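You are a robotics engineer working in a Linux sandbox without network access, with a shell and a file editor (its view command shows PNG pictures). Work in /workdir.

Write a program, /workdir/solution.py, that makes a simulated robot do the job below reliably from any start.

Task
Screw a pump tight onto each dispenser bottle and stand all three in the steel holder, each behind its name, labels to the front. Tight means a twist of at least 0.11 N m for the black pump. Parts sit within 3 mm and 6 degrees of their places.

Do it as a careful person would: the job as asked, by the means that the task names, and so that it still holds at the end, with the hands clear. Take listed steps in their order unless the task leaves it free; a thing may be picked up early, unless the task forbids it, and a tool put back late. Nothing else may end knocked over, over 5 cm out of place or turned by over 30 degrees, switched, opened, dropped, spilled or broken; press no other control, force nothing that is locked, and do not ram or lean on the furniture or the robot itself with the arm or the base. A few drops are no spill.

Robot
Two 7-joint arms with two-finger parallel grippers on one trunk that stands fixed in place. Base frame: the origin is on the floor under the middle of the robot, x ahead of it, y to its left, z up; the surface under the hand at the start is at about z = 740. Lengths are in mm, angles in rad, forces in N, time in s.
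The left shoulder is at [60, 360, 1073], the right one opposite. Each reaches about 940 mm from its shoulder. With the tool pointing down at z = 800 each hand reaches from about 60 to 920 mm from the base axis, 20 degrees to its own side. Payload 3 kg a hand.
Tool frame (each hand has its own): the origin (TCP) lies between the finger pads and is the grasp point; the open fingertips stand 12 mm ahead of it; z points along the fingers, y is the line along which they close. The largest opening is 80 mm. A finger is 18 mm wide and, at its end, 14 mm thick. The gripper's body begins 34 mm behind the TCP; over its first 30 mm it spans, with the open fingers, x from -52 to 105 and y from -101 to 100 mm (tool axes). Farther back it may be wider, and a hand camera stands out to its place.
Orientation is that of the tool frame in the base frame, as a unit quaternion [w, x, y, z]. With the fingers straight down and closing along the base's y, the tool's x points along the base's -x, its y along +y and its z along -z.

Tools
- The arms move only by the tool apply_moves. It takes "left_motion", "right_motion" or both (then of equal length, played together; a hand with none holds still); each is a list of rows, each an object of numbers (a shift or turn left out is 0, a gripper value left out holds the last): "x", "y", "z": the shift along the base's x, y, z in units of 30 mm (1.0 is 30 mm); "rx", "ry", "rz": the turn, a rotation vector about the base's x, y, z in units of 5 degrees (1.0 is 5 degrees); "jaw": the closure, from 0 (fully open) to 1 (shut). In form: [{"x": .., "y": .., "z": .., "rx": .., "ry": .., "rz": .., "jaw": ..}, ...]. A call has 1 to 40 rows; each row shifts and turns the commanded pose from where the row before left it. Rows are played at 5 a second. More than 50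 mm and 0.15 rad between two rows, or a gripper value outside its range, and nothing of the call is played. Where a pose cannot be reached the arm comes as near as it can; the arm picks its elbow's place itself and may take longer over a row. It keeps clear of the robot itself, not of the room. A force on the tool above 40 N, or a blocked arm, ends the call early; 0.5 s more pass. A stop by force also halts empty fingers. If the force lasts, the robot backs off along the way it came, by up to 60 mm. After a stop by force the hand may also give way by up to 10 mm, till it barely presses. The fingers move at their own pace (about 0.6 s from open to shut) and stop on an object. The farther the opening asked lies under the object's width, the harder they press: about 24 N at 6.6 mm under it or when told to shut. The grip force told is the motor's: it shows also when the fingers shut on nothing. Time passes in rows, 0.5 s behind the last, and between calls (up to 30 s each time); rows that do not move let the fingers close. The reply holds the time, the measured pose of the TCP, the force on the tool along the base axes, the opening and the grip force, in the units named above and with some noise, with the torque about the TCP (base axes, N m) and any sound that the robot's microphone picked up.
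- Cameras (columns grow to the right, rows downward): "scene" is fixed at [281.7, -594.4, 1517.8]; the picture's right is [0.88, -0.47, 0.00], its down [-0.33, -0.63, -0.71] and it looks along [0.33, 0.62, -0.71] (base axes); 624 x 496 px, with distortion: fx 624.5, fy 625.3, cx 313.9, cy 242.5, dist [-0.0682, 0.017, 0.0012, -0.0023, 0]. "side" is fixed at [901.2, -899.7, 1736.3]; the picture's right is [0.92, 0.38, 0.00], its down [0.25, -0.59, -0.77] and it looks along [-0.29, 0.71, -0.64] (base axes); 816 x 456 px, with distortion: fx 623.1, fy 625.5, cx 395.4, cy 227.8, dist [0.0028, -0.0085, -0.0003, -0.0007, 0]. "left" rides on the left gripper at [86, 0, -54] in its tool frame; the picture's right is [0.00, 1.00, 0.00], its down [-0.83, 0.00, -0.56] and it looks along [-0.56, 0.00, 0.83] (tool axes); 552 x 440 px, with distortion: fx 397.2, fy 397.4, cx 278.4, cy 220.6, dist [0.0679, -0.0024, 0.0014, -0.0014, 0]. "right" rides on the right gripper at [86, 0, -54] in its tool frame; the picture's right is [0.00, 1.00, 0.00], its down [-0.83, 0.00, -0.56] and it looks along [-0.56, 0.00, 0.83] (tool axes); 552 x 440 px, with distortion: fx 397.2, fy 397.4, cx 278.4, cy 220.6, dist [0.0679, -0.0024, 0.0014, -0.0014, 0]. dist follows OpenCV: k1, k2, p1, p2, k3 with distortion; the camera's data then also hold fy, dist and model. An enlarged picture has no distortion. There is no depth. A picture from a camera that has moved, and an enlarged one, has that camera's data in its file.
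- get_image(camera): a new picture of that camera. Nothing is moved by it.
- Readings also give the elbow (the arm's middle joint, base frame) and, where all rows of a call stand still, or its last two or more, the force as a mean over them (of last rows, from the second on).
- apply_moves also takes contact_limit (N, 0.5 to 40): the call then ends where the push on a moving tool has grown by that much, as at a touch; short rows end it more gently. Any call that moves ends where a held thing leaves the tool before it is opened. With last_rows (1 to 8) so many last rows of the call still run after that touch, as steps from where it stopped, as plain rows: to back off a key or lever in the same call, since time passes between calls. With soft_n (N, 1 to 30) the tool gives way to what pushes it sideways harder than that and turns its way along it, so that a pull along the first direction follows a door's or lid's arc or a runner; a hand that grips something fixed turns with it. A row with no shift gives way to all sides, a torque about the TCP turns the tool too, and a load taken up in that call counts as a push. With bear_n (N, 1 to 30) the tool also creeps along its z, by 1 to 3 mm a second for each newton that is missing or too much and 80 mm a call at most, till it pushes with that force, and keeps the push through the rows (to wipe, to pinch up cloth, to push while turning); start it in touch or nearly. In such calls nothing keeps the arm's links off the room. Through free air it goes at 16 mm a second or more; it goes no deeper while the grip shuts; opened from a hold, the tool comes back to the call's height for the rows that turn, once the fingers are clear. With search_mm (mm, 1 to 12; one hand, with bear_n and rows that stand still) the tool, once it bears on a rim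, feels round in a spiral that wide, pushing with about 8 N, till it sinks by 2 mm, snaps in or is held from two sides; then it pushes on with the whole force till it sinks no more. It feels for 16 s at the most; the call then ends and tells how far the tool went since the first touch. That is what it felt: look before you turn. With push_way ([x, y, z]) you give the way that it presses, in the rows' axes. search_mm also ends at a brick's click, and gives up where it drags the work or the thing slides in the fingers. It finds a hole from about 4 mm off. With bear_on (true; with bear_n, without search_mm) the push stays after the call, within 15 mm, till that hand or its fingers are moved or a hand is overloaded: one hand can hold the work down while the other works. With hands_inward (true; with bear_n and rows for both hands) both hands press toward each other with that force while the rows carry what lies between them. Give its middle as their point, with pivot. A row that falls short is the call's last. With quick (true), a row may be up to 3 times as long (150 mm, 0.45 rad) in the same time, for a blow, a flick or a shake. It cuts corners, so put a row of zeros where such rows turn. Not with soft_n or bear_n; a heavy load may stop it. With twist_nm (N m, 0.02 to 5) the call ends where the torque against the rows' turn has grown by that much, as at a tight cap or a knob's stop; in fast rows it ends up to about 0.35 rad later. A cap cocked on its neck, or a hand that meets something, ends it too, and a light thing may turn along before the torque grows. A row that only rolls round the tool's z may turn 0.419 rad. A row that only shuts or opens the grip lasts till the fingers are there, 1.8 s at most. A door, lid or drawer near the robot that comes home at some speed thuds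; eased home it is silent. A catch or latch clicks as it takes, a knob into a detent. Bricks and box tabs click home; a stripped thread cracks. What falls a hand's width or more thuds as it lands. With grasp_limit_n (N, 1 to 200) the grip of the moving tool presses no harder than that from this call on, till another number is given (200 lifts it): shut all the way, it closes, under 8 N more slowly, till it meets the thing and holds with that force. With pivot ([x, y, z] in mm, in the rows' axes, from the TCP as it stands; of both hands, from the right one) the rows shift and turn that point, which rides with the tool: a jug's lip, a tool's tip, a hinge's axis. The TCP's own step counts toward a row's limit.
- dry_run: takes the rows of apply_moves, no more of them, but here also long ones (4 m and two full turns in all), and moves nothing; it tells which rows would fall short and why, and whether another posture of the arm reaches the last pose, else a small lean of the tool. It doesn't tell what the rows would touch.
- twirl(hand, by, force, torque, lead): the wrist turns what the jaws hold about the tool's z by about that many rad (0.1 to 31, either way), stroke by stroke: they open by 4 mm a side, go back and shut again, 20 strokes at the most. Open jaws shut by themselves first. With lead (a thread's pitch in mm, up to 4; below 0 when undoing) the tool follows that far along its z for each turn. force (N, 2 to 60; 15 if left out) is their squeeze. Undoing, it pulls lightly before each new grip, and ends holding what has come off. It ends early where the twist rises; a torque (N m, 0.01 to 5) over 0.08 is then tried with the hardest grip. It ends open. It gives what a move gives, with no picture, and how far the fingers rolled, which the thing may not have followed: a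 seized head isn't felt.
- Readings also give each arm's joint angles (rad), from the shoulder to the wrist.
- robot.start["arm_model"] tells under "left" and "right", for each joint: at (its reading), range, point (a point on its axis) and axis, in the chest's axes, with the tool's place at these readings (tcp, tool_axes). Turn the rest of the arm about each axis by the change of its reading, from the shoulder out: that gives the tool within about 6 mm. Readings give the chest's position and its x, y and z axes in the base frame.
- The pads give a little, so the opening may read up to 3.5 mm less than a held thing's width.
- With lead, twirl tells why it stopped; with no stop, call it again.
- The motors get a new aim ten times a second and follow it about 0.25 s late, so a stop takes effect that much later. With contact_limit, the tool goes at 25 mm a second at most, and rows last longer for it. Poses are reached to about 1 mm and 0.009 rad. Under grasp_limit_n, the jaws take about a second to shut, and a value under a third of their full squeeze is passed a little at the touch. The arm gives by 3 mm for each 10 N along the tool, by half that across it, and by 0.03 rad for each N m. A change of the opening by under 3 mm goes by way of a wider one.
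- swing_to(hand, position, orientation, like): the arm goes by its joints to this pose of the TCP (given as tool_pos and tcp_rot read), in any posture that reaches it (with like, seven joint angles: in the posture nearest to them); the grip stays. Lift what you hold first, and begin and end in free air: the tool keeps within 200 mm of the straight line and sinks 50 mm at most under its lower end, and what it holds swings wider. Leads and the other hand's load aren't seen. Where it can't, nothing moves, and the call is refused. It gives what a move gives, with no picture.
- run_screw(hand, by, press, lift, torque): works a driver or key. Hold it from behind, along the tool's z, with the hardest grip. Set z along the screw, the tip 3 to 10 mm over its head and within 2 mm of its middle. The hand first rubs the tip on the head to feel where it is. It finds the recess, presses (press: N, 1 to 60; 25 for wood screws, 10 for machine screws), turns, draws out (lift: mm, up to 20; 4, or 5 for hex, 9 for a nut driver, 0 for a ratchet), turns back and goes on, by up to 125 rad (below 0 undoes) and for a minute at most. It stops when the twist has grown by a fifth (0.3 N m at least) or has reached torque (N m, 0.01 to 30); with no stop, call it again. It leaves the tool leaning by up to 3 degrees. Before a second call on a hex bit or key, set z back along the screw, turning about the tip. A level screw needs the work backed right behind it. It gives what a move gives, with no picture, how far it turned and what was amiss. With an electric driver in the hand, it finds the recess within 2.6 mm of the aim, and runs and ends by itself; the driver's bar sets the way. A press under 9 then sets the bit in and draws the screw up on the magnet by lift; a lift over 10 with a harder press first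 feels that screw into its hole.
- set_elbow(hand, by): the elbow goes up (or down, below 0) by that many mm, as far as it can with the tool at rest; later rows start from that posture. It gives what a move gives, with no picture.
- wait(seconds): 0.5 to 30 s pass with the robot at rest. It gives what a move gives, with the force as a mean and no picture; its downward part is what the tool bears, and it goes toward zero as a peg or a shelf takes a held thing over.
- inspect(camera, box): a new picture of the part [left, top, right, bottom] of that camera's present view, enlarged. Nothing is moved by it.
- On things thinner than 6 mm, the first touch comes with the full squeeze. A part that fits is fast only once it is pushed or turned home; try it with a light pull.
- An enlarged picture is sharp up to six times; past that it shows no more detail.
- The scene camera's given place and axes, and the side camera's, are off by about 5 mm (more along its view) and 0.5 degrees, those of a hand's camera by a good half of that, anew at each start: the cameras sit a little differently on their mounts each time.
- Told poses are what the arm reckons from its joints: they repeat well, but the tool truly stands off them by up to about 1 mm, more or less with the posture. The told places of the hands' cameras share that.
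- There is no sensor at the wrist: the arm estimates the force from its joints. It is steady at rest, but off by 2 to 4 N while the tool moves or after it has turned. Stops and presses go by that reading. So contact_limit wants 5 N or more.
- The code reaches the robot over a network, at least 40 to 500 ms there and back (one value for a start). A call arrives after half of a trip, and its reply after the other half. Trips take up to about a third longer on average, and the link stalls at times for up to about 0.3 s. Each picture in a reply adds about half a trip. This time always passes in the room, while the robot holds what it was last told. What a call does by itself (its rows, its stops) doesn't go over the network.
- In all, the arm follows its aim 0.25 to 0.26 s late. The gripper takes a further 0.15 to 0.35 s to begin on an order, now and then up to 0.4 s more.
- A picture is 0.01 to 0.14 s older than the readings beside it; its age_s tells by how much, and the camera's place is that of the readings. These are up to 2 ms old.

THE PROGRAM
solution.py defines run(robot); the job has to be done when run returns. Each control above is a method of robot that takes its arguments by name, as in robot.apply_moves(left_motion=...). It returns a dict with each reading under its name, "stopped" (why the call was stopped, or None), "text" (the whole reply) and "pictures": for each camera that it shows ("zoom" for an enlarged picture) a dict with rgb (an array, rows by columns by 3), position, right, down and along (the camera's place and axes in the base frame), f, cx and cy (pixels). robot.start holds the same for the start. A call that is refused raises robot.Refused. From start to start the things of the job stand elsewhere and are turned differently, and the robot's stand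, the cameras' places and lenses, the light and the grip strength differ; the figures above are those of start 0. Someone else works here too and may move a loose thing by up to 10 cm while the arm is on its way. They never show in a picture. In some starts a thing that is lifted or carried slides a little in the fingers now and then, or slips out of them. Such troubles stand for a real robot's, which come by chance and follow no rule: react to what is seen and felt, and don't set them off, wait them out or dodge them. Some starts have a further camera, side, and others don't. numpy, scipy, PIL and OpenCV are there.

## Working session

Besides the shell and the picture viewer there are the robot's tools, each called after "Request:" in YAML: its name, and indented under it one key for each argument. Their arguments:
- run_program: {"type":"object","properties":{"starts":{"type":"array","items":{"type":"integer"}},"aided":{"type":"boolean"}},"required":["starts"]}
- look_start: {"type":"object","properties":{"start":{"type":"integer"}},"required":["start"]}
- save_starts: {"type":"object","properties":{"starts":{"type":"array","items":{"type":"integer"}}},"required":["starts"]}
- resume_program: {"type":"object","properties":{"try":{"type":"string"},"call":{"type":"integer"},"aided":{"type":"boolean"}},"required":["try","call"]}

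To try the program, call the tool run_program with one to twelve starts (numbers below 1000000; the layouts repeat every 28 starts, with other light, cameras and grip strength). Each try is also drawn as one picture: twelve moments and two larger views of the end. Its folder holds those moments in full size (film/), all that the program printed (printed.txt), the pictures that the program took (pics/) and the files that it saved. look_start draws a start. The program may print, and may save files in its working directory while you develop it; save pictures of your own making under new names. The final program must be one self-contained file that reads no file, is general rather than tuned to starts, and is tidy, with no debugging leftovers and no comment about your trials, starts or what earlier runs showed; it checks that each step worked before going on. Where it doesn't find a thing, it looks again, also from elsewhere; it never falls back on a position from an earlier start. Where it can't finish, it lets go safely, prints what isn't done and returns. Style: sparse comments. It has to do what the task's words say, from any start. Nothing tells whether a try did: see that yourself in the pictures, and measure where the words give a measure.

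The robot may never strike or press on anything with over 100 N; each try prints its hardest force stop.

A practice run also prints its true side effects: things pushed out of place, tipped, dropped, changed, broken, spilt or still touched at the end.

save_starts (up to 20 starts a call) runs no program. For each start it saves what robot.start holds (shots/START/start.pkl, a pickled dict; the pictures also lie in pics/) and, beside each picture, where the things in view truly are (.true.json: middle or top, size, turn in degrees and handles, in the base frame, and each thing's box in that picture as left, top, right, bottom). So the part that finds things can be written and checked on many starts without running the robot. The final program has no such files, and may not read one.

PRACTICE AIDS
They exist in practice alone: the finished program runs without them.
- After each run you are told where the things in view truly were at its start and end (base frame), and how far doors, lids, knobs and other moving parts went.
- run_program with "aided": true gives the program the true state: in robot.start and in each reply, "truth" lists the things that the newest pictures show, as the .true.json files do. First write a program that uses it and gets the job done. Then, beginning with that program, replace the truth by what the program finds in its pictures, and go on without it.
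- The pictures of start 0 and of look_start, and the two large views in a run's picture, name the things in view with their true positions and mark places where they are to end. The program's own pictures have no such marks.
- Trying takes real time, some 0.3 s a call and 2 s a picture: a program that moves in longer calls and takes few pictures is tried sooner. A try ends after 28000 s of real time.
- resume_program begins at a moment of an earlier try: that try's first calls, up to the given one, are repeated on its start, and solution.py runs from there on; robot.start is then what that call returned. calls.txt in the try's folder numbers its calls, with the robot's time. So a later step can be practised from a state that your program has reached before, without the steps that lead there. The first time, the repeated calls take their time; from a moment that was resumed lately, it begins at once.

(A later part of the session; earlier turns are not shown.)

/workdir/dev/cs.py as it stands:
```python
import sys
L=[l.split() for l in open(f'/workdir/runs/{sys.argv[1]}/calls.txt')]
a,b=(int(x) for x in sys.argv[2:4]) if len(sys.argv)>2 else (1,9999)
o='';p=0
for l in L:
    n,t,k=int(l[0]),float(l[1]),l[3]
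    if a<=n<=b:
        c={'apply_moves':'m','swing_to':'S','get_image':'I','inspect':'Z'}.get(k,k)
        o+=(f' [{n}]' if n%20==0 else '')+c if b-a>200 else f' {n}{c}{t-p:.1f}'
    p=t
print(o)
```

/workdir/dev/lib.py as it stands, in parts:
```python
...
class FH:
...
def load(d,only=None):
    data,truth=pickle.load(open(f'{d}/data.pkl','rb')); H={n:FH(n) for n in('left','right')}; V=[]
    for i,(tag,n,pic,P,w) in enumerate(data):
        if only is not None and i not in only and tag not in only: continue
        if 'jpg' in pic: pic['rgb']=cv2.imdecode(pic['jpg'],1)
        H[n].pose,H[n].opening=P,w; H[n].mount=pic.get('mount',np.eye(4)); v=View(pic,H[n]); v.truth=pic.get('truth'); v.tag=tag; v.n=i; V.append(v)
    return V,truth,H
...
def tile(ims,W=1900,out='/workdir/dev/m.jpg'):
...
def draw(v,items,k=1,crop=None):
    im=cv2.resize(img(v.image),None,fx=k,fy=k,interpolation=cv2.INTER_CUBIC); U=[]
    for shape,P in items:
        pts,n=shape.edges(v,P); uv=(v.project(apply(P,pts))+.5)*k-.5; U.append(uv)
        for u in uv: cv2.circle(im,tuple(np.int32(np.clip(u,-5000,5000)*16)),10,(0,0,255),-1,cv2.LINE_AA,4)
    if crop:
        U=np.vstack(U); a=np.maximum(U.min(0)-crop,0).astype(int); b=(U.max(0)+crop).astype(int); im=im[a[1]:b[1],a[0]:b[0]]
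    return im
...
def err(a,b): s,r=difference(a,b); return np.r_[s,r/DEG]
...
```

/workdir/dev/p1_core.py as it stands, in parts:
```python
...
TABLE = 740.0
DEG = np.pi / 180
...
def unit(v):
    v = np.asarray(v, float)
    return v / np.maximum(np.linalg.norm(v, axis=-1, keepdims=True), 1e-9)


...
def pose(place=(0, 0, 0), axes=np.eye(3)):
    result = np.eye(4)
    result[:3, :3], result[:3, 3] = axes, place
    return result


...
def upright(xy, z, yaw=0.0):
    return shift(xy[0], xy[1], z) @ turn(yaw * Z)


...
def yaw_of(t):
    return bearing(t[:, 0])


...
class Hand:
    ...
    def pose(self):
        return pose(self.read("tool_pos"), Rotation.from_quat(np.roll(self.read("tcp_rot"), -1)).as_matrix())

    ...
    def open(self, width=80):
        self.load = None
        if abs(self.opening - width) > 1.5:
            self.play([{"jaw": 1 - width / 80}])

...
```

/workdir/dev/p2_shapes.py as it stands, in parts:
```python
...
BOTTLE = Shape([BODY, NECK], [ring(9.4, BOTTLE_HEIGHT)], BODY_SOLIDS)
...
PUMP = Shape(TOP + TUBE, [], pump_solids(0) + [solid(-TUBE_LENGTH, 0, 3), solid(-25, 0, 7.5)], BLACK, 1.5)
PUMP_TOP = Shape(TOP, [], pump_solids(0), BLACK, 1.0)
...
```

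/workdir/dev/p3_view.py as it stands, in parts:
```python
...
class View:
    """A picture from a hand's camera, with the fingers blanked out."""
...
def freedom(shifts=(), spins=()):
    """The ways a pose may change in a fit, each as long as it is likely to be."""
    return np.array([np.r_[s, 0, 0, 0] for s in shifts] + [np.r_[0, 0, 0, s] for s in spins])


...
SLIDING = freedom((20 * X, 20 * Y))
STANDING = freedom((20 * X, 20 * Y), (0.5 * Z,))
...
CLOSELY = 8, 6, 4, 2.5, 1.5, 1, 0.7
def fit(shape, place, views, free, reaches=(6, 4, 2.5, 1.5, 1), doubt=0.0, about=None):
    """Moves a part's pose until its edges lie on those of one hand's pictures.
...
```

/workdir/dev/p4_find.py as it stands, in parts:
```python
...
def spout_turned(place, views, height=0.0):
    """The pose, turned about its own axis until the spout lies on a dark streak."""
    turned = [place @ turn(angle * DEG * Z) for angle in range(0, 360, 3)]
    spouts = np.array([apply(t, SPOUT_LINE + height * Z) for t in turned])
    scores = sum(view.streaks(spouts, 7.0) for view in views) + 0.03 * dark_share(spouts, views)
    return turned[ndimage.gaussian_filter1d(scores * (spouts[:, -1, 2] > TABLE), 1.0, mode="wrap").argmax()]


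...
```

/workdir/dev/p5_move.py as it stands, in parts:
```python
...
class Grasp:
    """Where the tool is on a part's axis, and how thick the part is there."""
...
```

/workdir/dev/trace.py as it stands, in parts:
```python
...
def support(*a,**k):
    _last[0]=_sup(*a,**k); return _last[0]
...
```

Request:
run_program:
  starts: [70001,70006,70010,70017,70000,70019,70002,70007,70012,70015,70021,70024]

```text
start 70001: the program ran to its end; ended at 1281 s after 700 calls; force stops 0; side effects: none; picture: runs/044_start70001/film.png
truly, at the start (base frame, mm): steel bottle holder middle [643.0, 67.0, 762.0], turned 50.0 degrees; shampoo dispenser bottle middle [545.0, 232.0, 816.0], turned 4.0 degrees; conditioner dispenser bottle middle [575.0, 418.0, 816.0], turned -168.0 degrees; shower gel dispenser bottle middle [430.0, 384.0, 816.0], turned -119.0 degrees; black pump middle [396.0, -111.0, 834.0], turned -77.0 degrees; black pump middle [400.0, -171.0, 834.0], turned -102.0 degrees; black pump middle [403.0, -240.0, 834.0], turned -82.0 degrees; white draining rack middle [411.0, -173.0, 807.0], turned -87.0 degrees
truly, at the end (base frame, mm): steel bottle holder middle [643.0, 67.0, 762.0], turned 50.0 degrees; shampoo dispenser bottle middle [590.0, 5.0, 823.0], turned 49.0 degrees; conditioner dispenser bottle middle [644.0, 67.0, 823.0], turned 51.0 degrees; shower gel dispenser bottle middle [696.0, 129.0, 823.0], turned 49.0 degrees; black pump middle [598.0, -2.0, 843.0], turned 50.0 degrees; black pump middle [704.0, 122.0, 843.0], turned 49.0 degrees; black pump middle [652.0, 60.0, 843.0], turned 50.0 degrees

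start 70006: the program ran to its end; ended at 8170 s after 3163 calls; force stops 0; side effects: pd bottle0 on the floor; picture: runs/044_start70006/film.png
truly, at the start (base frame, mm): steel bottle holder middle [606.0, 140.0, 762.0], turned -88.0 degrees; shampoo dispenser bottle middle [557.0, 343.0, 816.0], turned 127.0 degrees; conditioner dispenser bottle middle [713.0, 500.0, 816.0], turned -118.0 degrees; shower gel dispenser bottle middle [542.0, 482.0, 816.0], turned -144.0 degrees; black pump middle [479.0, 18.0, 834.0], turned -114.0 degrees; black pump middle [446.0, -33.0, 834.0], turned -139.0 degrees; black pump middle [408.0, -90.0, 834.0], turned -119.0 degrees; white draining rack middle [453.0, -41.0, 807.0], turned -124.0 degrees
truly, at the end (base frame, mm): steel bottle holder middle [606.0, 140.0, 762.0], turned -88.0 degrees; shampoo dispenser bottle middle [519.0, 11.0, 26.0], turned -123.0 degrees; conditioner dispenser bottle middle [515.0, -208.0, 816.0], turned -157.0 degrees; shower gel dispenser bottle middle [608.0, 59.0, 823.0], turned -89.0 degrees; black pump middle [479.0, 52.0, 747.0], turned 59.0 degrees; black pump middle [454.0, 71.0, 752.0], turned 131.0 degrees; black pump middle [597.0, 58.0, 843.0], turned -89.0 degrees
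n: the pump is not where it was.
Trying again: the shampoo bottle was not found.
Trying again: the shampoo bottle was not found.
Trying again: the pump is not where it was.
Trying again: the pump is not where it was.
Trying again: the left hand did not get through: stopped in row 7 (left hand): the held thing left the tool; the commanded pose is now the measured one.
Trying again: the left hand met something.
Trying again: the left hand met something.
Trying again: the left hand met something.
Trying again: the left hand met something.
Trying again: there is no way to move the pump.
Trying again: the shampoo bottle was not found.
Trying again: the left hand met something.
Trying again: there is no way to move the conditioner.
Trying again: the right hand did not get through: stopped in row 14 (right hand): the held thing left the tool; the commanded pose is now the measured one.
Trying again: the left hand met something.
Trying again: the left hand met something.
Trying again: the right hand did not get through: stopped in row 10 (right hand): the held thing left the tool; the commanded pose is now the measured one.
Trying again: the left hand met something.
Trying again: the left hand met something.
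Trying again: the left hand met something.
Trying again: the left hand met something.
Trying again: the left hand met something.
Trying again: the left hand met something.
Trying again: there is no way to move the pump.
Trying again: there is no way to move the conditioner.
Trying again: the left hand met something.
Trying again: there is no way to move the conditioner.
Trying again: there is no way to move the conditioner.
Trying again: there is no way to move the conditioner.
Trying again: there is no way to move the conditioner.
Trying again: there is no way to move the conditioner.
Trying again: there is no way to move the pump.
Trying again: the shampoo bottle was not found.
Trying again: the shower gel bottle was not found.
Trying again: the shower gel bottle was not found.
Trying again: the shampoo bottle was not found.
Trying again: the shampoo bottle was not found.
Trying again: the shower gel bottle was not found.
Trying again: there is no way to move the pump.
Trying again: there is no way to move the pump.
Trying again: there is no way to move the pump.
Trying again: the shampoo bottle was not found.
Not done: the shampoo bottle has no tight pump and is not in the holder.
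Not done: the conditioner bottle has no tight pump and is not in the holder.

start 70010: the program ran to its end; ended at 1336 s after 753 calls; force stops 0; side effects: none; picture: runs/044_start70010/film.png
truly, at the start (base frame, mm): steel bottle holder middle [421.0, 33.0, 762.0], turned -140.0 degrees; shampoo dispenser bottle middle [456.0, 198.0, 816.0], turned 52.0 degrees; conditioner dispenser bottle middle [607.0, 384.0, 816.0], turned -155.0 degrees; shower gel dispenser bottle middle [302.0, 431.0, 816.0], turned -18.0 degrees; black pump middle [384.0, -175.0, 834.0], turned -70.0 degrees; black pump middle [394.0, -235.0, 834.0], turned -95.0 degrees; black pump middle [406.0, -302.0, 834.0], turned -75.0 degrees; white draining rack middle [405.0, -236.0, 807.0], turned -80.0 degrees; leaflet middle [769.0, 90.0, 873.0], turned -89.0 degrees
truly, at the end (base frame, mm): steel bottle holder middle [421.0, 33.0, 762.0], turned -140.0 degrees; shampoo dispenser bottle middle [485.0, 86.0, 823.0], turned -141.0 degrees; conditioner dispenser bottle middle [422.0, 34.0, 823.0], turned -139.0 degrees; shower gel dispenser bottle middle [359.0, -19.0, 823.0], turned -140.0 degrees; black pump middle [478.0, 95.0, 843.0], turned -140.0 degrees; black pump middle [415.0, 42.0, 843.0], turned -139.0 degrees; black pump middle [352.0, -10.0, 843.0], turned -140.0 degrees; white draining rack middle [405.0, -236.0, 807.0], turned -80.0 degrees

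start 70017: the program ran to its end; ended at 1509 s after 908 calls; force stops 0; side effects: none; picture: runs/044_start70017/film.png
truly, at the start (base frame, mm): steel bottle holder middle [723.0, 10.0, 762.0], turned -12.0 degrees; shampoo dispenser bottle middle [569.0, 182.0, 816.0], turned 75.0 degrees; conditioner dispenser bottle middle [703.0, 340.0, 816.0], turned -155.0 degrees; shower gel dispenser bottle middle [657.0, 235.0, 816.0], turned -47.0 degrees; black pump middle [606.0, -181.0, 834.0], turned -101.0 degrees; black pump middle [585.0, -238.0, 834.0], turned -126.0 degrees; black pump middle [560.0, -302.0, 834.0], turned -106.0 degrees; white draining rack middle [594.0, -244.0, 807.0], turned -111.0 degrees
truly, at the end (base frame, mm): steel bottle holder middle [723.0, 10.0, 762.0], turned -12.0 degrees; shampoo dispenser bottle middle [643.0, 27.0, 823.0], turned -11.0 degrees; conditioner dispenser bottle middle [724.0, 12.0, 823.0], turned -10.0 degrees; shower gel dispenser bottle middle [804.0, -6.0, 823.0], turned -12.0 degrees; black pump middle [641.0, 16.0, 843.0], turned -11.0 degrees; black pump middle [801.0, -17.0, 843.0], turned -12.0 degrees; black pump middle [722.0, 1.0, 843.0], turned -11.0 degrees; white draining rack middle [594.0, -244.0, 807.0], turned -111.0 degrees
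Trying again: the holder is not where it was.
Trying again: the holder is not where it was.
Trying again: the holder is not where it was.
Trying again: the holder is not where it was.

start 70000: the program ran to its end; ended at 1363 s after 769 calls; force stops 0; side effects: none; picture: runs/044_start70000/film.png
truly, at the start (base frame, mm): steel bottle holder middle [665.0, 154.0, 762.0], turned 143.0 degrees; shampoo dispenser bottle middle [471.0, 206.0, 816.0], turned -35.0 degrees; conditioner dispenser bottle middle [644.0, 314.0, 816.0], turned -80.0 degrees; shower gel dispenser bottle middle [457.0, 358.0, 816.0], turned -55.0 degrees; black pump middle [588.0, -18.0, 752.0], turned 61.0 degrees; black pump middle [623.0, -246.0, 834.0], turned -130.0 degrees; black pump middle [594.0, -308.0, 834.0], turned -110.0 degrees; white draining rack middle [632.0, -253.0, 807.0], turned -115.0 degrees
truly, at the end (base frame, mm): steel bottle holder middle [665.0, 154.0, 762.0], turned 143.0 degrees; shampoo dispenser bottle middle [731.0, 105.0, 823.0], turned 143.0 degrees; conditioner dispenser bottle middle [666.0, 154.0, 823.0], turned 145.0 degrees; shower gel dispenser bottle middle [600.0, 203.0, 823.0], turned 143.0 degrees; black pump middle [607.0, 212.0, 843.0], turned 144.0 degrees; black pump middle [737.0, 114.0, 843.0], turned 144.0 degrees; black pump middle [672.0, 162.0, 843.0], turned 144.0 degrees

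start 70019: the program ran to its end; ended at 1359 s after 783 calls; force stops 0; side effects: none; picture: runs/044_start70019/film.png
truly, at the start (base frame, mm): steel bottle holder middle [680.0, 2.0, 762.0], turned -28.0 degrees; shampoo dispenser bottle middle [644.0, 213.0, 816.0], turned -49.0 degrees; conditioner dispenser bottle middle [797.0, 359.0, 816.0], turned -137.0 degrees; shower gel dispenser bottle middle [642.0, 416.0, 816.0], turned -80.0 degrees; black pump middle [674.0, -189.0, 834.0], turned -44.0 degrees; black pump middle [709.0, -237.0, 834.0], turned -69.0 degrees; black pump middle [620.0, -420.0, 752.0], turned 85.0 degrees; white draining rack middle [720.0, -233.0, 807.0], turned -54.0 degrees; leaflet middle [945.0, 74.0, 873.0], turned -92.0 degrees
truly, at the end (base frame, mm): steel bottle holder middle [680.0, 2.0, 762.0], turned -28.0 degrees; shampoo dispenser bottle middle [608.0, 41.0, 823.0], turned -27.0 degrees; conditioner dispenser bottle middle [679.0, 3.0, 823.0], turned -27.0 degrees; shower gel dispenser bottle middle [752.0, -37.0, 823.0], turned -28.0 degrees; black pump middle [603.0, 31.0, 843.0], turned -28.0 degrees; black pump middle [674.0, -7.0, 843.0], turned -27.0 degrees; black pump middle [747.0, -47.0, 843.0], turned -27.0 degrees

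start 70002: the program ran to its end; ended at 1349 s after 828 calls; force stops 0; side effects: none; picture: runs/044_start70002/film.png
truly, at the start (base frame, mm): steel bottle holder middle [531.0, 8.0, 762.0], turned 59.0 degrees; shampoo dispenser bottle middle [589.0, 230.0, 816.0], turned -60.0 degrees; conditioner dispenser bottle middle [657.0, 317.0, 816.0], turned 78.0 degrees; shower gel dispenser bottle middle [447.0, 323.0, 816.0], turned 149.0 degrees; black pump middle [464.0, -188.0, 834.0], turned -88.0 degrees; black pump middle [456.0, -247.0, 834.0], turned -113.0 degrees; black pump middle [426.0, -382.0, 756.0], turned 174.0 degrees; white draining rack middle [466.0, -252.0, 807.0], turned -98.0 degrees; leaflet middle [834.0, -51.0, 873.0], turned -99.0 degrees
truly, at the end (base frame, mm): steel bottle holder middle [531.0, 8.0, 762.0], turned 59.0 degrees; shampoo dispenser bottle middle [487.0, -61.0, 823.0], turned 59.0 degrees; conditioner dispenser bottle middle [531.0, 8.0, 823.0], turned 60.0 degrees; shower gel dispenser bottle middle [574.0, 78.0, 823.0], turned 59.0 degrees; black pump middle [497.0, -67.0, 843.0], turned 59.0 degrees; black pump middle [540.0, 3.0, 843.0], turned 59.0 degrees; black pump middle [583.0, 73.0, 843.0], turned 60.0 degrees; white draining rack middle [466.0, -252.0, 807.0], turned -98.0 degrees
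Trying again: the right arm did not get through: stopped (right hand): the held thing left the tool; the commanded pose is now the measured one.

start 70007: the program ran to its end; ended at 1835 s after 988 calls; force stops 0; side effects: none; picture: runs/044_start70007/film.png
truly, at the start (base frame, mm): steel bottle holder middle [464.0, 25.0, 762.0], turned 0.0 degrees; shampoo dispenser bottle middle [492.0, 169.0, 816.0], turned -70.0 degrees; conditioner dispenser bottle middle [615.0, 301.0, 816.0], turned -71.0 degrees; shower gel dispenser bottle middle [388.0, 288.0, 816.0], turned -54.0 degrees; black pump middle [489.0, -206.0, 834.0], turned -89.0 degrees; black pump middle [480.0, -265.0, 834.0], turned -114.0 degrees; black pump middle [485.0, -389.0, 754.0], turned 117.0 degrees; leaflet middle [803.0, 152.0, 873.0], turned -88.0 degrees; white draining rack middle [490.0, -270.0, 807.0], turned -99.0 degrees
truly, at the end (base frame, mm): steel bottle holder middle [464.0, 25.0, 762.0], turned 0.0 degrees; shampoo dispenser bottle middle [383.0, 24.0, 823.0], turned 1.0 degrees; conditioner dispenser bottle middle [465.0, 26.0, 823.0], turned 1.0 degrees; shower gel dispenser bottle middle [547.0, 26.0, 823.0], turned -3.0 degrees; black pump middle [383.0, 13.0, 843.0], turned 1.0 degrees; black pump middle [465.0, 15.0, 843.0], turned 0.0 degrees; black pump middle [546.0, 15.0, 843.0], turned -3.0 degrees; white draining rack middle [494.0, -268.0, 807.0], turned -101.0 degrees
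Trying again: the right hand did not get through: stopped in row 7 (right hand): the held thing left the tool; the commanded pose is now the measured one.
Trying again: the left hand did not get through: stopped in row 4 (left hand): the held thing left the tool; the commanded pose is now the measured one.

start 70012: the program ran to its end; ended at 1182 s after 737 calls; force stops 0; side effects: none; picture: runs/044_start70012/film.png
truly, at the start (base frame, mm): steel bottle holder middle [678.0, 157.0, 762.0], turned -117.0 degrees; shampoo dispenser bottle middle [542.0, 218.0, 816.0], turned -83.0 degrees; conditioner dispenser bottle middle [770.0, 369.0, 816.0], turned -142.0 degrees; shower gel dispenser bottle middle [675.0, 427.0, 816.0], turned -92.0 degrees; black pump middle [631.0, -47.0, 752.0], turned 96.0 degrees; black pump middle [678.0, -246.0, 834.0], turned -68.0 degrees; black pump middle [719.0, -301.0, 834.0], turned -48.0 degrees; white draining rack middle [688.0, -242.0, 807.0], turned -53.0 degrees
truly, at the end (base frame, mm): steel bottle holder middle [678.0, 157.0, 762.0], turned -117.0 degrees; shampoo dispenser bottle middle [716.0, 229.0, 823.0], turned -117.0 degrees; conditioner dispenser bottle middle [678.0, 155.0, 823.0], turned -116.0 degrees; shower gel dispenser bottle middle [641.0, 84.0, 823.0], turned -116.0 degrees; black pump middle [631.0, 89.0, 843.0], turned -117.0 degrees; black pump middle [706.0, 234.0, 843.0], turned -118.0 degrees; black pump middle [668.0, 160.0, 843.0], turned -117.0 degrees

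start 70015: the program ran to its end; ended at 1426 s after 829 calls; force stops 0; side effects: none; picture: runs/044_start70015/film.png
truly, at the start (base frame, mm): steel bottle holder middle [521.0, 20.0, 762.0], turned 152.0 degrees; shampoo dispenser bottle middle [484.0, 258.0, 816.0], turned 52.0 degrees; conditioner dispenser bottle middle [551.0, 436.0, 816.0], turned 178.0 degrees; shower gel dispenser bottle middle [475.0, 428.0, 816.0], turned -85.0 degrees; black pump middle [331.0, -151.0, 834.0], turned -56.0 degrees; black pump middle [356.0, -206.0, 834.0], turned -81.0 degrees; black pump middle [408.0, -348.0, 752.0], turned 109.0 degrees; leaflet middle [811.0, 113.0, 873.0], turned -89.0 degrees; white draining rack middle [367.0, -204.0, 807.0], turned -66.0 degrees
truly, at the end (base frame, mm): steel bottle holder middle [521.0, 20.0, 762.0], turned 152.0 degrees; shampoo dispenser bottle middle [593.0, -18.0, 823.0], turned 152.0 degrees; conditioner dispenser bottle middle [521.0, 20.0, 823.0], turned 153.0 degrees; shower gel dispenser bottle middle [449.0, 59.0, 823.0], turned 152.0 degrees; black pump middle [598.0, -9.0, 843.0], turned 153.0 degrees; black pump middle [454.0, 68.0, 843.0], turned 152.0 degrees; black pump middle [526.0, 30.0, 843.0], turned 152.0 degrees

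start 70021: the program ran to its end; ended at 1416 s after 810 calls; force stops 0; side effects: none; picture: runs/044_start70021/film.png
truly, at the start (base frame, mm): steel bottle holder middle [665.0, 237.0, 762.0], turned 0.0 degrees; shampoo dispenser bottle middle [664.0, 333.0, 816.0], turned -67.0 degrees; conditioner dispenser bottle middle [744.0, 489.0, 816.0], turned -101.0 degrees; shower gel dispenser bottle middle [541.0, 388.0, 816.0], turned 22.0 degrees; black pump middle [653.0, 103.0, 752.0], turned -78.0 degrees; black pump middle [601.0, -49.0, 834.0], turned -124.0 degrees; black pump middle [578.0, -113.0, 834.0], turned -104.0 degrees; white draining rack middle [610.0, -55.0, 807.0], turned -109.0 degrees
truly, at the end (base frame, mm): steel bottle holder middle [665.0, 237.0, 762.0], turned 0.0 degrees; shampoo dispenser bottle middle [583.0, 237.0, 823.0], turned 1.0 degrees; conditioner dispenser bottle middle [665.0, 237.0, 823.0], turned 1.0 degrees; shower gel dispenser bottle middle [747.0, 236.0, 823.0], turned -1.0 degrees; black pump middle [665.0, 226.0, 843.0], turned 0.0 degrees; black pump middle [747.0, 225.0, 843.0], turned -1.0 degrees; black pump middle [583.0, 226.0, 843.0], turned 0.0 degrees

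start 70024: the program ran to its end; ended at 1678 s after 934 calls; force stops 0; side effects: none; picture: runs/044_start70024/film.png
truly, at the start (base frame, mm): steel bottle holder middle [593.0, 59.0, 762.0], turned 175.0 degrees; shampoo dispenser bottle middle [530.0, 234.0, 816.0], turned 115.0 degrees; conditioner dispenser bottle middle [631.0, 423.0, 816.0], turned -141.0 degrees; shower gel dispenser bottle middle [442.0, 295.0, 816.0], turned 40.0 degrees; black pump middle [482.0, -56.0, 752.0], turned -115.0 degrees; black pump middle [444.0, -187.0, 834.0], turned -120.0 degrees; black pump middle [425.0, -253.0, 834.0], turned -100.0 degrees; white draining rack middle [453.0, -193.0, 807.0], turned -105.0 degrees
truly, at the end (base frame, mm): steel bottle holder middle [593.0, 59.0, 762.0], turned 175.0 degrees; shampoo dispenser bottle middle [675.0, 51.0, 823.0], turned 162.0 degrees; conditioner dispenser bottle middle [592.0, 59.0, 823.0], turned 175.0 degrees; shower gel dispenser bottle middle [513.0, 66.0, 823.0], turned 175.0 degrees; black pump middle [593.0, 70.0, 843.0], turned 175.0 degrees; black pump middle [676.0, 62.0, 844.0], turned 174.0 degrees; black pump middle [514.0, 77.0, 843.0], turned 174.0 degrees
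Trying again: the shampoo slipped out of the fingers.
Trying again: the left arm did not get through: stopped (left hand): the held thing left the tool; the commanded pose is now the measured one.
```

```bash
cd /workdir; ls -l --time-style=+%H:%M runs/044_*/calls.txt | awk '{print $6,$7}' | tr '\n' ' '; echo; python dev/cs.py 044_start70024 1 1000; echo; head -12 runs/044_start70006/printed.txt | cut -c1-150; python dev/cs.py 044_start70006 1 700; sed -n 100,300p dev/p4_find.py
```

```text
00:00 runs/044_start70000/calls.txt 00:00 runs/044_start70001/calls.txt 00:00 runs/044_start70002/calls.txt 00:00 runs/044_start70006/calls.txt 00:00 runs/044_start70007/calls.txt 00:00 runs/044_start70010/calls.txt 00:00 runs/044_start70012/calls.txt 00:00 runs/044_start70015/calls.txt 00:00 runs/044_start70017/calls.txt 00:00 runs/044_start70019/calls.txt 00:00 runs/044_start70021/calls.txt 00:00 runs/044_start70024/calls.txt 
SSISISISISSISISISIS [20]SZmZmZmZSSZmZmZmZSSI [40]SSZmmmmmmmImmmmmmSIS [60]ISISISSISISISISSZmZm [80]ZmZSSSZmmmmmmmmSZmSZ [100]mmmmmmmmmmmmImmmmmmm [120]mmmmmmmmmmZmmmmmmmmm [140]mmmZmmmmmmmmmmmmZmmm [160]mmmmmmmmZmmmmmmmmmZm [180]SmmSSISISISISSmISISI [200]SISSZmZmZmZSmSZmmmmm [220]mmmmmmmmSSmISISISISS [240]ISISISISSmZmmmmmmmmS [260]SmmmSSmISISISISSISIS [280]ISISSmZmmmmSSSSmmmmm [300]mmSISISISISSISISISIS [320]SmZmmmmSSSSSmmmmmmmS [340]ISISISISSISISISISSZm [360]ZmZmZSmSZmmmmmmmmmmI [380]mZmmmmmmmmmmmZZSSZmZ [400]mZmZSSmISISISISSISIS [420]ISISSZmmmmmmmmImmmmm [440]mSISISISISSISISISISS [460]ZmZmZmZSSSZmmmmmmmmS [480]ZmSZmmmmmmmmmmmmImmm [500]mmmmmmmmmmmmZmmmmmmm [520]mmZmmmmmmmmmmmmZmmmm [540]mmmmmZmmmmmmmmmmmmmm [560]ZmSmmSSISISISISSmISI [580]SISISSZmZmZmZSmSZmmm [600]mmmmImZmmmmmmmmmmmmZ [620]ZSSZmZmZmZSSmISISISI [640]SSISISISISmSmZmmmmmm [660]SSSSSSSSZSmmmmmmmmmm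 [680]SSISISISISSmISISISIS [700]SZmmmmmmmmmmmImmmmmm [720]SISISISISSISISISISSZ [740]mZmZmZmSSSZmmmmmmmmS [760]ZmSZmmmmmmmImmmmmmmm [780]mmmmmmmmmmmZmmmmmmmm [800]mmmZmmmmmmmmmmZmmmmm [820]mmmmmZmmmmmmmmmmmmmm [840]mmZmSmmSSISISISISSmI [860]SISISISSZmZmZmZSmSZm [880]mmmmmmmmmImZmmmmmmmm [900]mmmmZZSSZmZmZmZSSmIS [920]ISISISSISISISIS

Trying again: the pump is not where it was.
Trying again: the pump is not where it was.
Trying again: the shampoo bottle was not found.
Trying again: the shampoo bottle was not found.
Trying again: the pump is not where it was.
Trying again: the pump is not where it was.
Trying again: the left hand did not get through: stopped in row 7 (left hand): the held thing left the tool; the commanded pose is now the measured on
Trying again: the left hand met something.
Trying again: the left hand met something.
Trying again: the left hand met something.
Trying again: the left hand met something.
Trying again: there is no way to move the pump.
SSSISISISISSISISISI [20]SSZmZmZmZSSZmZmZmZSS [40]ISSISSZmmmmmmmmmmmIm [60]mmmmmSISISISISSISISI [80]SISSZmZmZmZSSSZmmmmm [100]mmSZmmSmZmmmmmmmmmIm [120]mmmmmmmmmmmmmmmmmmmm [140]mmmmmmmmZmSmmSSISISI [160]SISSmISISISISSZmZmZm [180]ZSSSZmmmmmmmmSZmmSmZ [200]mmmmmmmmImmmmmmmmmmm [220]mmmmmmmmmmmmmmmmmmmm [240]mmmmmmmmmmmmmmmmmmmm [260]mmmmmmmmmmmmmmmmmmmm [280]mmmmmmmmmmmmmmmmmmmm [300]mmmmmmmmmmmmmmmmmmmm [320]mmmmmmmmmmmmmmmmZmSm [340]mSSISISISISSmISISISI [360]SSISISISISSISISISISS [380]ZmmmmmmImmmmmSISISIS [400]ISSISISISISSISISISIS [420]SISISISISmmSISISISIS [440]SISISISISSISISISISSI [460]SISISISmmSISISISISSI [480]SISISISSISISISISSISI [500]SISISSZmmmmmmmmmmmIm [520]mmmmmSISISISISSISISI [540]SISSISISISISSISISISI [560]SSZmZmZmZSSSZmmmmmmm [580]mSZmmSmZmSmmSSISISIS [600]ISSmISISISISSISISISI [620]SSISISISISSZmZmZmZSS [640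]SZmmmmSZmmSmZmSmmSSI [660]SISISISSmISISISISSIS [680]ISISISSISISISISSZmmm [700]m


def ranked(shape, guesses, views):
    return sorted((confirm(shape, guess, views) for guess in guesses), key=lambda result: -result[0])


def kind_of(place, views):
    body = apply(place, lathed((19, 20), (19, 120)))
    tints = np.vstack([view.tints(body) for view in views])
    orange, cream, teal = hues(tints).sum(0) / max(np.isfinite(tints[:, 0]).sum(), 1)
    shares = (orange, cream / 2, teal)
    return KINDS[np.argmax(shares)] if max(shares) > 0.15 else None


def read_label(bottle, views):
    """How far a bottle's label is turned from the front of its pose, by the ends of the printed name."""
    place, angles = bottle.place, np.arange(720) * DEG / 2
    out = np.column_stack([np.sin(angles), -np.cos(angles), 0 * angles])
    wall = apply(place, BOTTLE_RADIUS * out + np.arange(69, 92, 0.5)[:, None, None] * Z)
    ink, facing = [], []
    for view in views:
        grey = np.log(view.colours(wall).mean(2))
        paper = np.minimum(np.maximum.accumulate(grey), np.maximum.accumulate(grey[::-1])[::-1])
        ink.append((paper - grey).max(0))
        toward = out @ unit(apply(inverse(place), view.camera[:3, 3]) * (1, 1, 0))
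        facing.append(np.where(np.isnan(ink[-1]), -1, toward))
    ink = np.nan_to_num(np.choose(np.argmax(facing, 0), ink))
    inked = ink > max(0.1, 0.45 * np.percentile(ink, 92))
    rough = bearing((inked @ np.cos(angles), inked @ np.sin(angles)))
    spread = wrap(angles[inked] - rough)
    name = spread[np.abs(spread) < 66 * DEG]
    if len(name) < max(80, 0.9 * len(spread)) or not 98 * DEG < np.ptp(name) < 118 * DEG:
        raise Trouble("a label could not be read")
    return wrap(rough + (name.min() + name.max()) / 2)


def read_names(place, view):
    """The kinds that the coloured name plates on the holder's front ask for, or None."""
    shares = []
    for x in HOLDER_HOLES:
        tints = view.tints(apply(place, box_points((x - 32, x + 32), (-36.5, -36.5), (10, 33), 3)))
        shares.append(hues(tints).mean(0))
    order = max(itertools.permutations(range(3)), key=lambda kinds: np.prod(np.choose(kinds, np.transpose(shares))))
    return [KINDS[k] for k in order] if np.choose(order, np.transpose(shares)).min() > 0.3 else None


def lying(radius):
    return shift(z=TABLE + radius) @ turn(90 * DEG * Y)


ON_TABLE = shift(z=TABLE)


class Part:
    def __init__(self, shape, name, place=None):
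        self.shape, self.name, self.place = shape, name, place
        self.label, self.turned, self.setbacks = None, 0.0, 0
        self.tight, self.checked = False, False

    @property
    def standing(self):
        return self.place[2, 2] > 0.8

    @property
    def frame(self):
        """Its pose; if it lies, with its x axis down however it is rolled."""
        if self.standing:
            return self.place
        return self.place @ turn(bearing(-self.place[2]) * Z)

    def rested(self, floor=TABLE):
        """Its pose, made exactly upright or level on a floor."""
        axis = Z if self.standing else unit(self.place[:3, 2] * (1, 1, 0))
        height = 0 if self.standing else COLLAR_RADIUS if self.shape is PUMP else BOTTLE_RADIUS
        return at_height(nudged(self.place, 0, np.cross(self.place[:3, 2], axis)), floor + height)

    def distance(self, points):
        return self.shape.distance(apply(inverse(self.place), points))


class Scene:
    """Where everything is, as last seen."""

    def __init__(self):
        self.holder, self.rack = Part(HOLDER, "holder"), Part(RACK, "rack")
        self.leaflet, self.edge = Part(LEAFLET, "leaflet"), Part(TABLE_EDGE, "table's edge")
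        self.bottles, self.pumps, self.names = [Part(BOTTLE, kind) for kind in KINDS], [], None

    @property
    def parts(self):
        every = [self.holder, self.rack, self.leaflet, *self.bottles, *self.pumps]
        return [part for part in every if part.place is not None]

    def inside_edge(self, points):
        return apply(inverse(self.edge.place), points)[..., 1]

    def hole(self, bottle):
        return self.holder.place @ shift(HOLDER_HOLES[self.names.index(bottle.name)], 0, HOLDER_FLOOR)

    def floor(self, part):
        in_holder = part.standing and self.holder.distance(at_height(part.place, TABLE + 20)[:3, 3]) < 0
        return TABLE + HOLDER_FLOOR * in_holder

    def hooks(self):
        return [self.rack.place @ shift(x, 0, RACK_HEIGHT) for x in RACK_HOLES]

    def room(self, spots, part):
        """How much table round each spot is bare of everything but the part."""
        gaps = [other.distance(spots + z * Z) for other in self.parts if other is not part for z in (2, 15, 170)]
        return np.min(gaps + [self.inside_edge(spots) - 15], 0)

    def free_spots(self, part, room):
        spots = box_points((300, 700), (-400, 400), (TABLE, TABLE), 28)[::2]
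        return spots[self.room(spots, part) > room]

    def rack_gap(self, shape, place):
        """How far a part's axis is from the rack, seen from above."""
        axis = apply(place, shape.axis)
        axis[:, 2] = TABLE + RACK_HEIGHT
        return self.rack.distance(axis).min()

    def relief(self, part, radius):
        """For each cell of GROUND, the top of whatever but the part is within the radius."""
        tops = np.full(GROUND.shape[:2], TABLE, np.float32)
        for other in self.parts:
            for middle, half, grown in other.shape.solids if other is not part else []:
                corners = apply(other.place, middle + box_points(*[(-1, 1)] * 3) * (half + (grown, grown, 0)))
                block = cv2.fillConvexPoly(0 * tops, cv2.convexHull(cells(corners)), corners[:, 2].max())
                tops = np.maximum(tops, block)
        return cv2.dilate(tops, cv2.getStructuringElement(cv2.MORPH_ELLIPSE, (2 * int(radius / CELL) + 1,) * 2))

    @staticmethod
    def locate(part, stencil, views, region, yaws, sure, count=4):
        """Finds a part where it last was, or else anywhere in the region."""
        last = part.place
        results = [] if last is None else ranked(part.shape, [last @ shift(x) for x in HOLDER_HOLES], views)
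        if not results or results[0][0] < sure:
            results += ranked(part.shape, search(stencil, ON_TABLE, views, region, yaws, count), views)
        score, place = max(results, key=lambda result: result[0], default=(0, None))
        if score < 0.35:
            raise Trouble(f"the {part.name} was not found")
        part.place = place @ turn(np.pi * Z) if last is not None and place[:3, 0] @ last[:3, 0] < 0 else place

    def update(self, views):
        """Finds everything in the views."""
        self.locate(self.holder, HOLDER, views, True, range(0, 180, 3), 0.6)
        if self.leaflet.place is None:
            for own in by_hand(views):
                fit(HOLDER, self.holder.place, own, STANDING, (10, 8, 5, 3, 2, 1.5, 1), doubt=1.0)
            ahead = GROUND[..., 0] - self.holder.place[0, 3]
            self.locate(self.edge, TABLE_EDGE, views, (ahead < -40) & (abs(GROUND[..., 1]) < 50), range(-100, -79), 0)
            self.locate(self.leaflet, LEAFLET_FOOT, views, ahead > 40, range(-120, -59, 2), 0)
        region = (self.inside_edge(GROUND) > 0) & (self.leaflet.distance(GROUND + TABLE * Z) > 0)
        self.locate(self.rack, RACK_TOP, views, region & (self.inside_edge(GROUND) > 45), range(0, 180, 3), 0.7, 14)
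        hung = [place for score, place in ranked(PUMP_TOP, self.hooks(), views) if score > 0.25]
        self.find_bottles(views, region)
        self.find_pumps(views, region, hung)

    def has_room(self, place, others):
        """Whether a bottle can be at a place without being inside something else."""
        fixtures = [self.rack, self.leaflet] + ([] if place[2, 2] > 0.8 else [self.holder])
        return (all(np.median(part.distance(apply(place, BOTTLE.axis))) > 14 for part in fixtures)
                and all(apart(place, other) > 30 for other in others))

    def find_bottles(self, views, region):
        guesses = (lambda: [bottle.rested(self.floor(bottle)) for bottle in self.bottles if bottle.place is not None],
                   lambda: search(MOUTH, ON_TABLE, views, region),
                   lambda: search(CROWN, ON_TABLE, views, region),
                   lambda: search(BARE_BODY, lying(BOTTLE_RADIUS), views, region, range(0, 360, 6), 16))
        found, scores = {}, dict.fromkeys(KINDS, 0.0)
        for guess in guesses:
            for score, place in ranked(BARE_BODY, guess(), views):
                kind = kind_of(place, views) if score > 0.38 and self.has_room(place, found.values()) else None
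                if kind and score > scores[kind] + 0.15:
                    found[kind], scores[kind] = place, score
            if all(scores[bottle.name] > (0 if bottle.checked else 0.5) for bottle in self.bottles):
                break
        for bottle in self.bottles:
            last, bottle.place = bottle.place, found.get(bottle.name)
            if bottle.place is not None:
                capped = bottle.tight or dark_share(apply(bottle.place, DISPENSER.black), views) > 0.45
                bottle.shape = DISPENSER if capped else BOTTLE
                bottle.place = confirm(bottle.shape, bottle.rested(self.floor(bottle)), views)[1]
            bottle.checked = bottle.checked and bottle.place is not None and apart(bottle.place, last) < 15

    def find_pumps(self, views, region, places):
        wanted = sum(bottle.shape is BOTTLE for bottle in self.bottles)
        for view in views:
            view.blank(self.rack.place, RACK_FRAME)
            view.blank_parts(self.bottles)
        guesses = (lambda: [pump.rested() for pump in self.pumps if not pump.standing],
                   lambda: search(FLAT_PUMP, lying(COLLAR_RADIUS), views, region, range(0, 360, 5)))
        for guess in guesses:
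            for score, place in ranked(PUMP, guess(), views) if len(places) < wanted else []:
                if score > 0.38 and len(places) < wanted and all(apart(place, other) > 40 for other in places):
                    places.append(place)
        self.pumps = [Part(PUMP, "pump", place) for place in places]

    def missing(self):
        lost = [f"the {bottle.name} bottle" for bottle in self.bottles if bottle.place is None]
        return lost + ["a pump"] * (sum(bottle.shape is BOTTLE for bottle in self.bottles) - len(self.pumps))
```

View /workdir/runs/044_start70024/film.png

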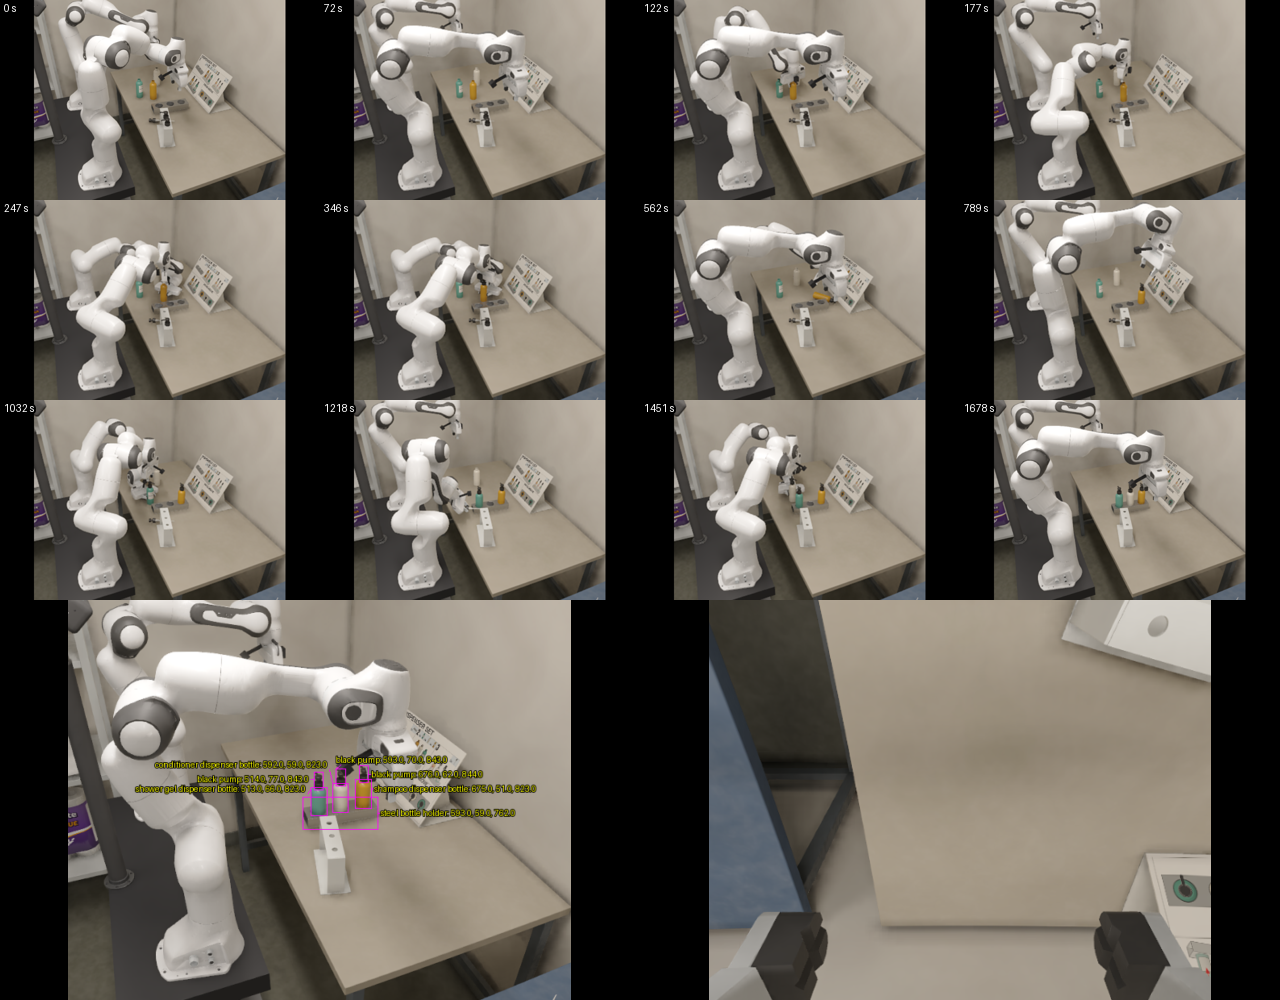

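```bash
cd /workdir && export OMP_NUM_THREADS=1 OPENBLAS_NUM_THREADS=1 && cat > dev/pv.py <<'E'
import sys,glob,os,cv2
sys.path.insert(0,'/workdir/dev')
from lib import tile
d=f'runs/{sys.argv[1]}/pics'
fs=sorted(glob.glob(d+'/*.png'),key=lambda f:int(os.path.basename(f).split('_')[0]))
fs=[f for f in fs if not os.path.basename(f).startswith('000')]
calls=[int(l.split()[0]) for l in open(f'runs/{sys.argv[1]}/calls.txt') if l.split()[3] in('get_image','inspect')]
print(len(fs),len(calls)); by=dict(zip(calls,fs)); ims=[]
for a in sys.argv[3:]:
    lo,hi=(int(x) for x in (a.split('-')*2)[:2]) if '-' in a else (int(a),int(a))
    for c in by:
        if lo<=c<=hi:
            w=int(sys.argv[2]); i=cv2.resize(cv2.imread(by[c]),(w,w*4//5),interpolation=cv2.INTER_AREA); cv2.putText(i,f'{c} {os.path.basename(by[c])[:-4]}',(3,16),0,.5,(0,0,255)); ims.append(i)
tile(ims,1620)
E
python dev/pv.py 044_start70006 320 102-150 159-163 168-172 174-176 197-210 336-338 350
```

```text
1108 1108
```

View /workdir/dev/m.jpg

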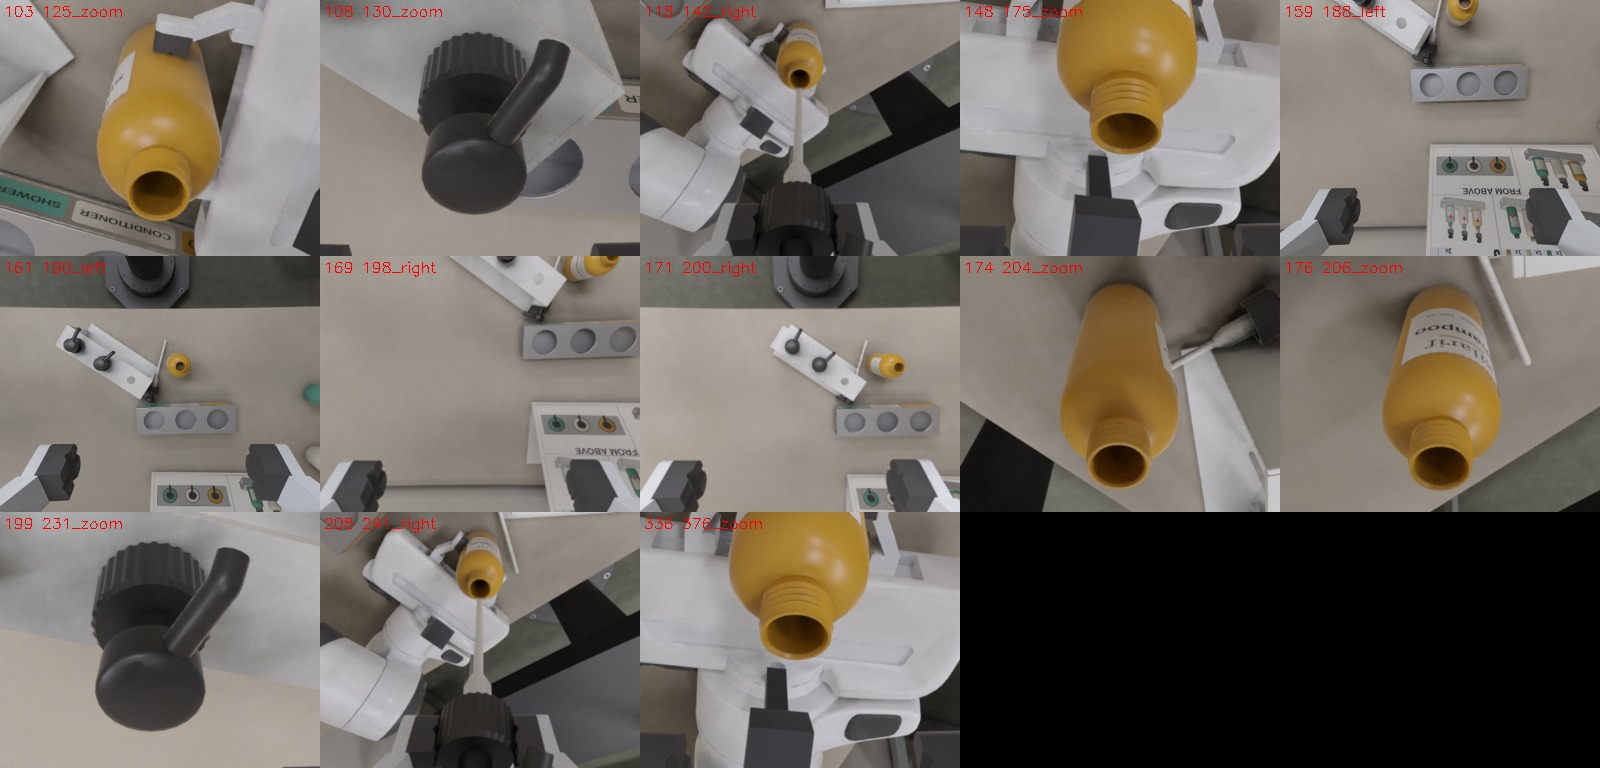

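```bash
cd /workdir && export OMP_NUM_THREADS=1 OPENBLAS_NUM_THREADS=1 && python dev/cs.py 044_start70006 92 150; sed -n 120,121p runs/044_start70006/calls.txt; ls runs/044_start70006/film | tr '\n' ' '; cat >> dev/lib.py <<'E'
def load_calls(run,wanted,hand='right',opening=80,H=None):
    d=f'/workdir/runs/{run}'; H=H or {n:FH(n) for n in('left','right')}
    fs=[f for f in sorted(glob.glob(d+'/pics/*.png'),key=lambda f:int(os.path.basename(f).split('_')[0])) if not os.path.basename(f).startswith('000')]
    calls=[int(l.split()[0]) for l in open(d+'/calls.txt') if l.split()[3] in('get_image','inspect')]
    cam=pose((86,0,-54),Rotation.from_matrix(np.array([[0,1,0],[-.829,0,-.559],[-.559,0,.829]]).T).as_matrix()); V={}
    for c,f in zip(calls,fs):
        if c not in wanted: continue
        n=os.path.basename(f)[:-4].split('_')[1]; h=H[n if n in H else hand]
        p=json.load(open(f[:-3]+'json')); p['rgb']=cv2.imread(f)[...,::-1]
        told=pose(p['position'],Rotation.from_matrix(np.column_stack([p[a] for a in('right','down','along')])).as_matrix())
        h.pose,h.opening=told@inverse(cam),opening; V[c]=View(p,h); V[c].n=c
    return V,H
E
cat > dev/t6.py <<'E'
import sys
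sys.path.insert(0,'/workdir/dev')
from lib import *
R='044_start70006'
V,H=load_calls(R,[83,85,87,89,93,103,148,174,176,178,180,184,194,336])
for c,v in V.items(): print(c,v.tool[:3,3],round(yaw_of(v.tool)/DEG,1),v.tool[2,2].round(3))
vs=[V[c] for c in(83,85,87,89)]
P=upright(np.mean([v.tool[:2,3] for v in vs],0),TABLE)
for _ in range(2): P=fit(BOTTLE,P,vs,SLIDING,(10,*CLOSELY),1.0)
print('round',P[:3,3],[round(support(BOTTLE,P,[v]),2) for v in vs],H['right'].mount[:3,3])
for c in (93,103,148,174,194,336):
    Q=fit(BOTTLE,P,[V[c]],SLIDING,CLOSELY); print(c,Q[:3,3],support(BOTTLE,Q,[V[c]]))
ims=[]
for t,g in ((108,118),(199,208)):
    W,_=load_calls(R,[t],opening=46.5,H=H); v=W[t]
    G=upright(v.tool[:2,3],875,0); G=spout_turned(fit(PUMP_TOP,G,[v],SLIDING),[v]); G=fit(PUMP_TOP,G,[v],STANDING,CLOSELY)
    print(t,v.tool[:3,3],yaw_of(v.tool)/DEG,G[:3,3],yaw_of(G)/DEG)
    W,_=load_calls(R,[g],opening=30.5,H=H); v=W[g]; print(g,v.tool[:3,3],yaw_of(v.tool)/DEG,v.tool[:3,2])
    across,closing,along=v.tool[:3,:3].T
    guess=v.tool@inverse(Grasp(12.5,30.5,-60,0).tool)
    free=freedom((2*across,closing,3*along),(2*DEG*unit(np.cross(closing,Z)),4*DEG*closing))
    Q=fit(PUMP,guess,[v],free,CLOSELY,about=v.tool); print(err(guess,Q),support(PUMP,guess,[v]),support(PUMP,Q,[v]))
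    ims+=[draw(v,[(PUMP,guess)],2,40),draw(v,[(PUMP,Q)],2,40)]
tile(ims)
E
python dev/t6.py
```

```text
 92S4.1 93S2.9 94Z0.2 95m2.0 96m4.5 97m1.7 98m0.8 99m0.9 100m0.9 101m1.8 102S3.6 103Z0.2 104m1.4 105m1.3 106S1.4 107m1.1 108Z0.2 109m1.3 110m2.9 111m0.9 112m0.9 113m0.9 114m1.7 115m2.7 116m4.7 117m2.1 118I0.3 119m1.0 120m1.3 121m0.9 122m2.1 123m1.8 124m1.7 125m4.0 126m1.2 127m0.9 128m0.9 129m0.9 130m1.6 131m1.5 132m1.4 133m0.9 134m0.9 135m0.9 136m0.9 137m0.9 138m0.9 139m2.2 140m1.1 141m1.4 142m17.3 143m4.5 144m1.7 145m2.5 146m1.5 147m5.0 148Z0.2 149m1.6 150S3.3
120 248.4 s apply_moves
121 249.3 s apply_moves
00_0s.png 01_152s.png 02_312s.png 03_749s.png 04_1341s.png 05_1856s.png 06_2841s.png 07_3737s.png 08_4612s.png 09_5671s.png 10_6631s.png 11_8170s.png 103 [458.08 123.75 975.34] -158.2 -1.0
148 [459.9  125.22 960.08] -68.1 -1.0
174 [459.31 116.85 937.39] 43.7 -1.0
176 [459.74 116.81 936.84] -42.1 -1.0
178 [459.61 116.16 937.15] -128.1 -1.0
180 [459.67 116.05 936.6 ] 146.1 -1.0
184 [ 406.2   -58.9  1059.87] -106.8 -0.951
194 [458.44 117.24 975.33] -106.7 -1.0
336 [457.38 112.81 961.14] -69.1 -1.0Traceback (most recent call last):
  File "/workdir/dev/t6.py", line 7, in <module>
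    vs=[V[c] for c in(83,85,87,89)]
        ~^^^
KeyError: 83
```

View /workdir/dev/m.jpg

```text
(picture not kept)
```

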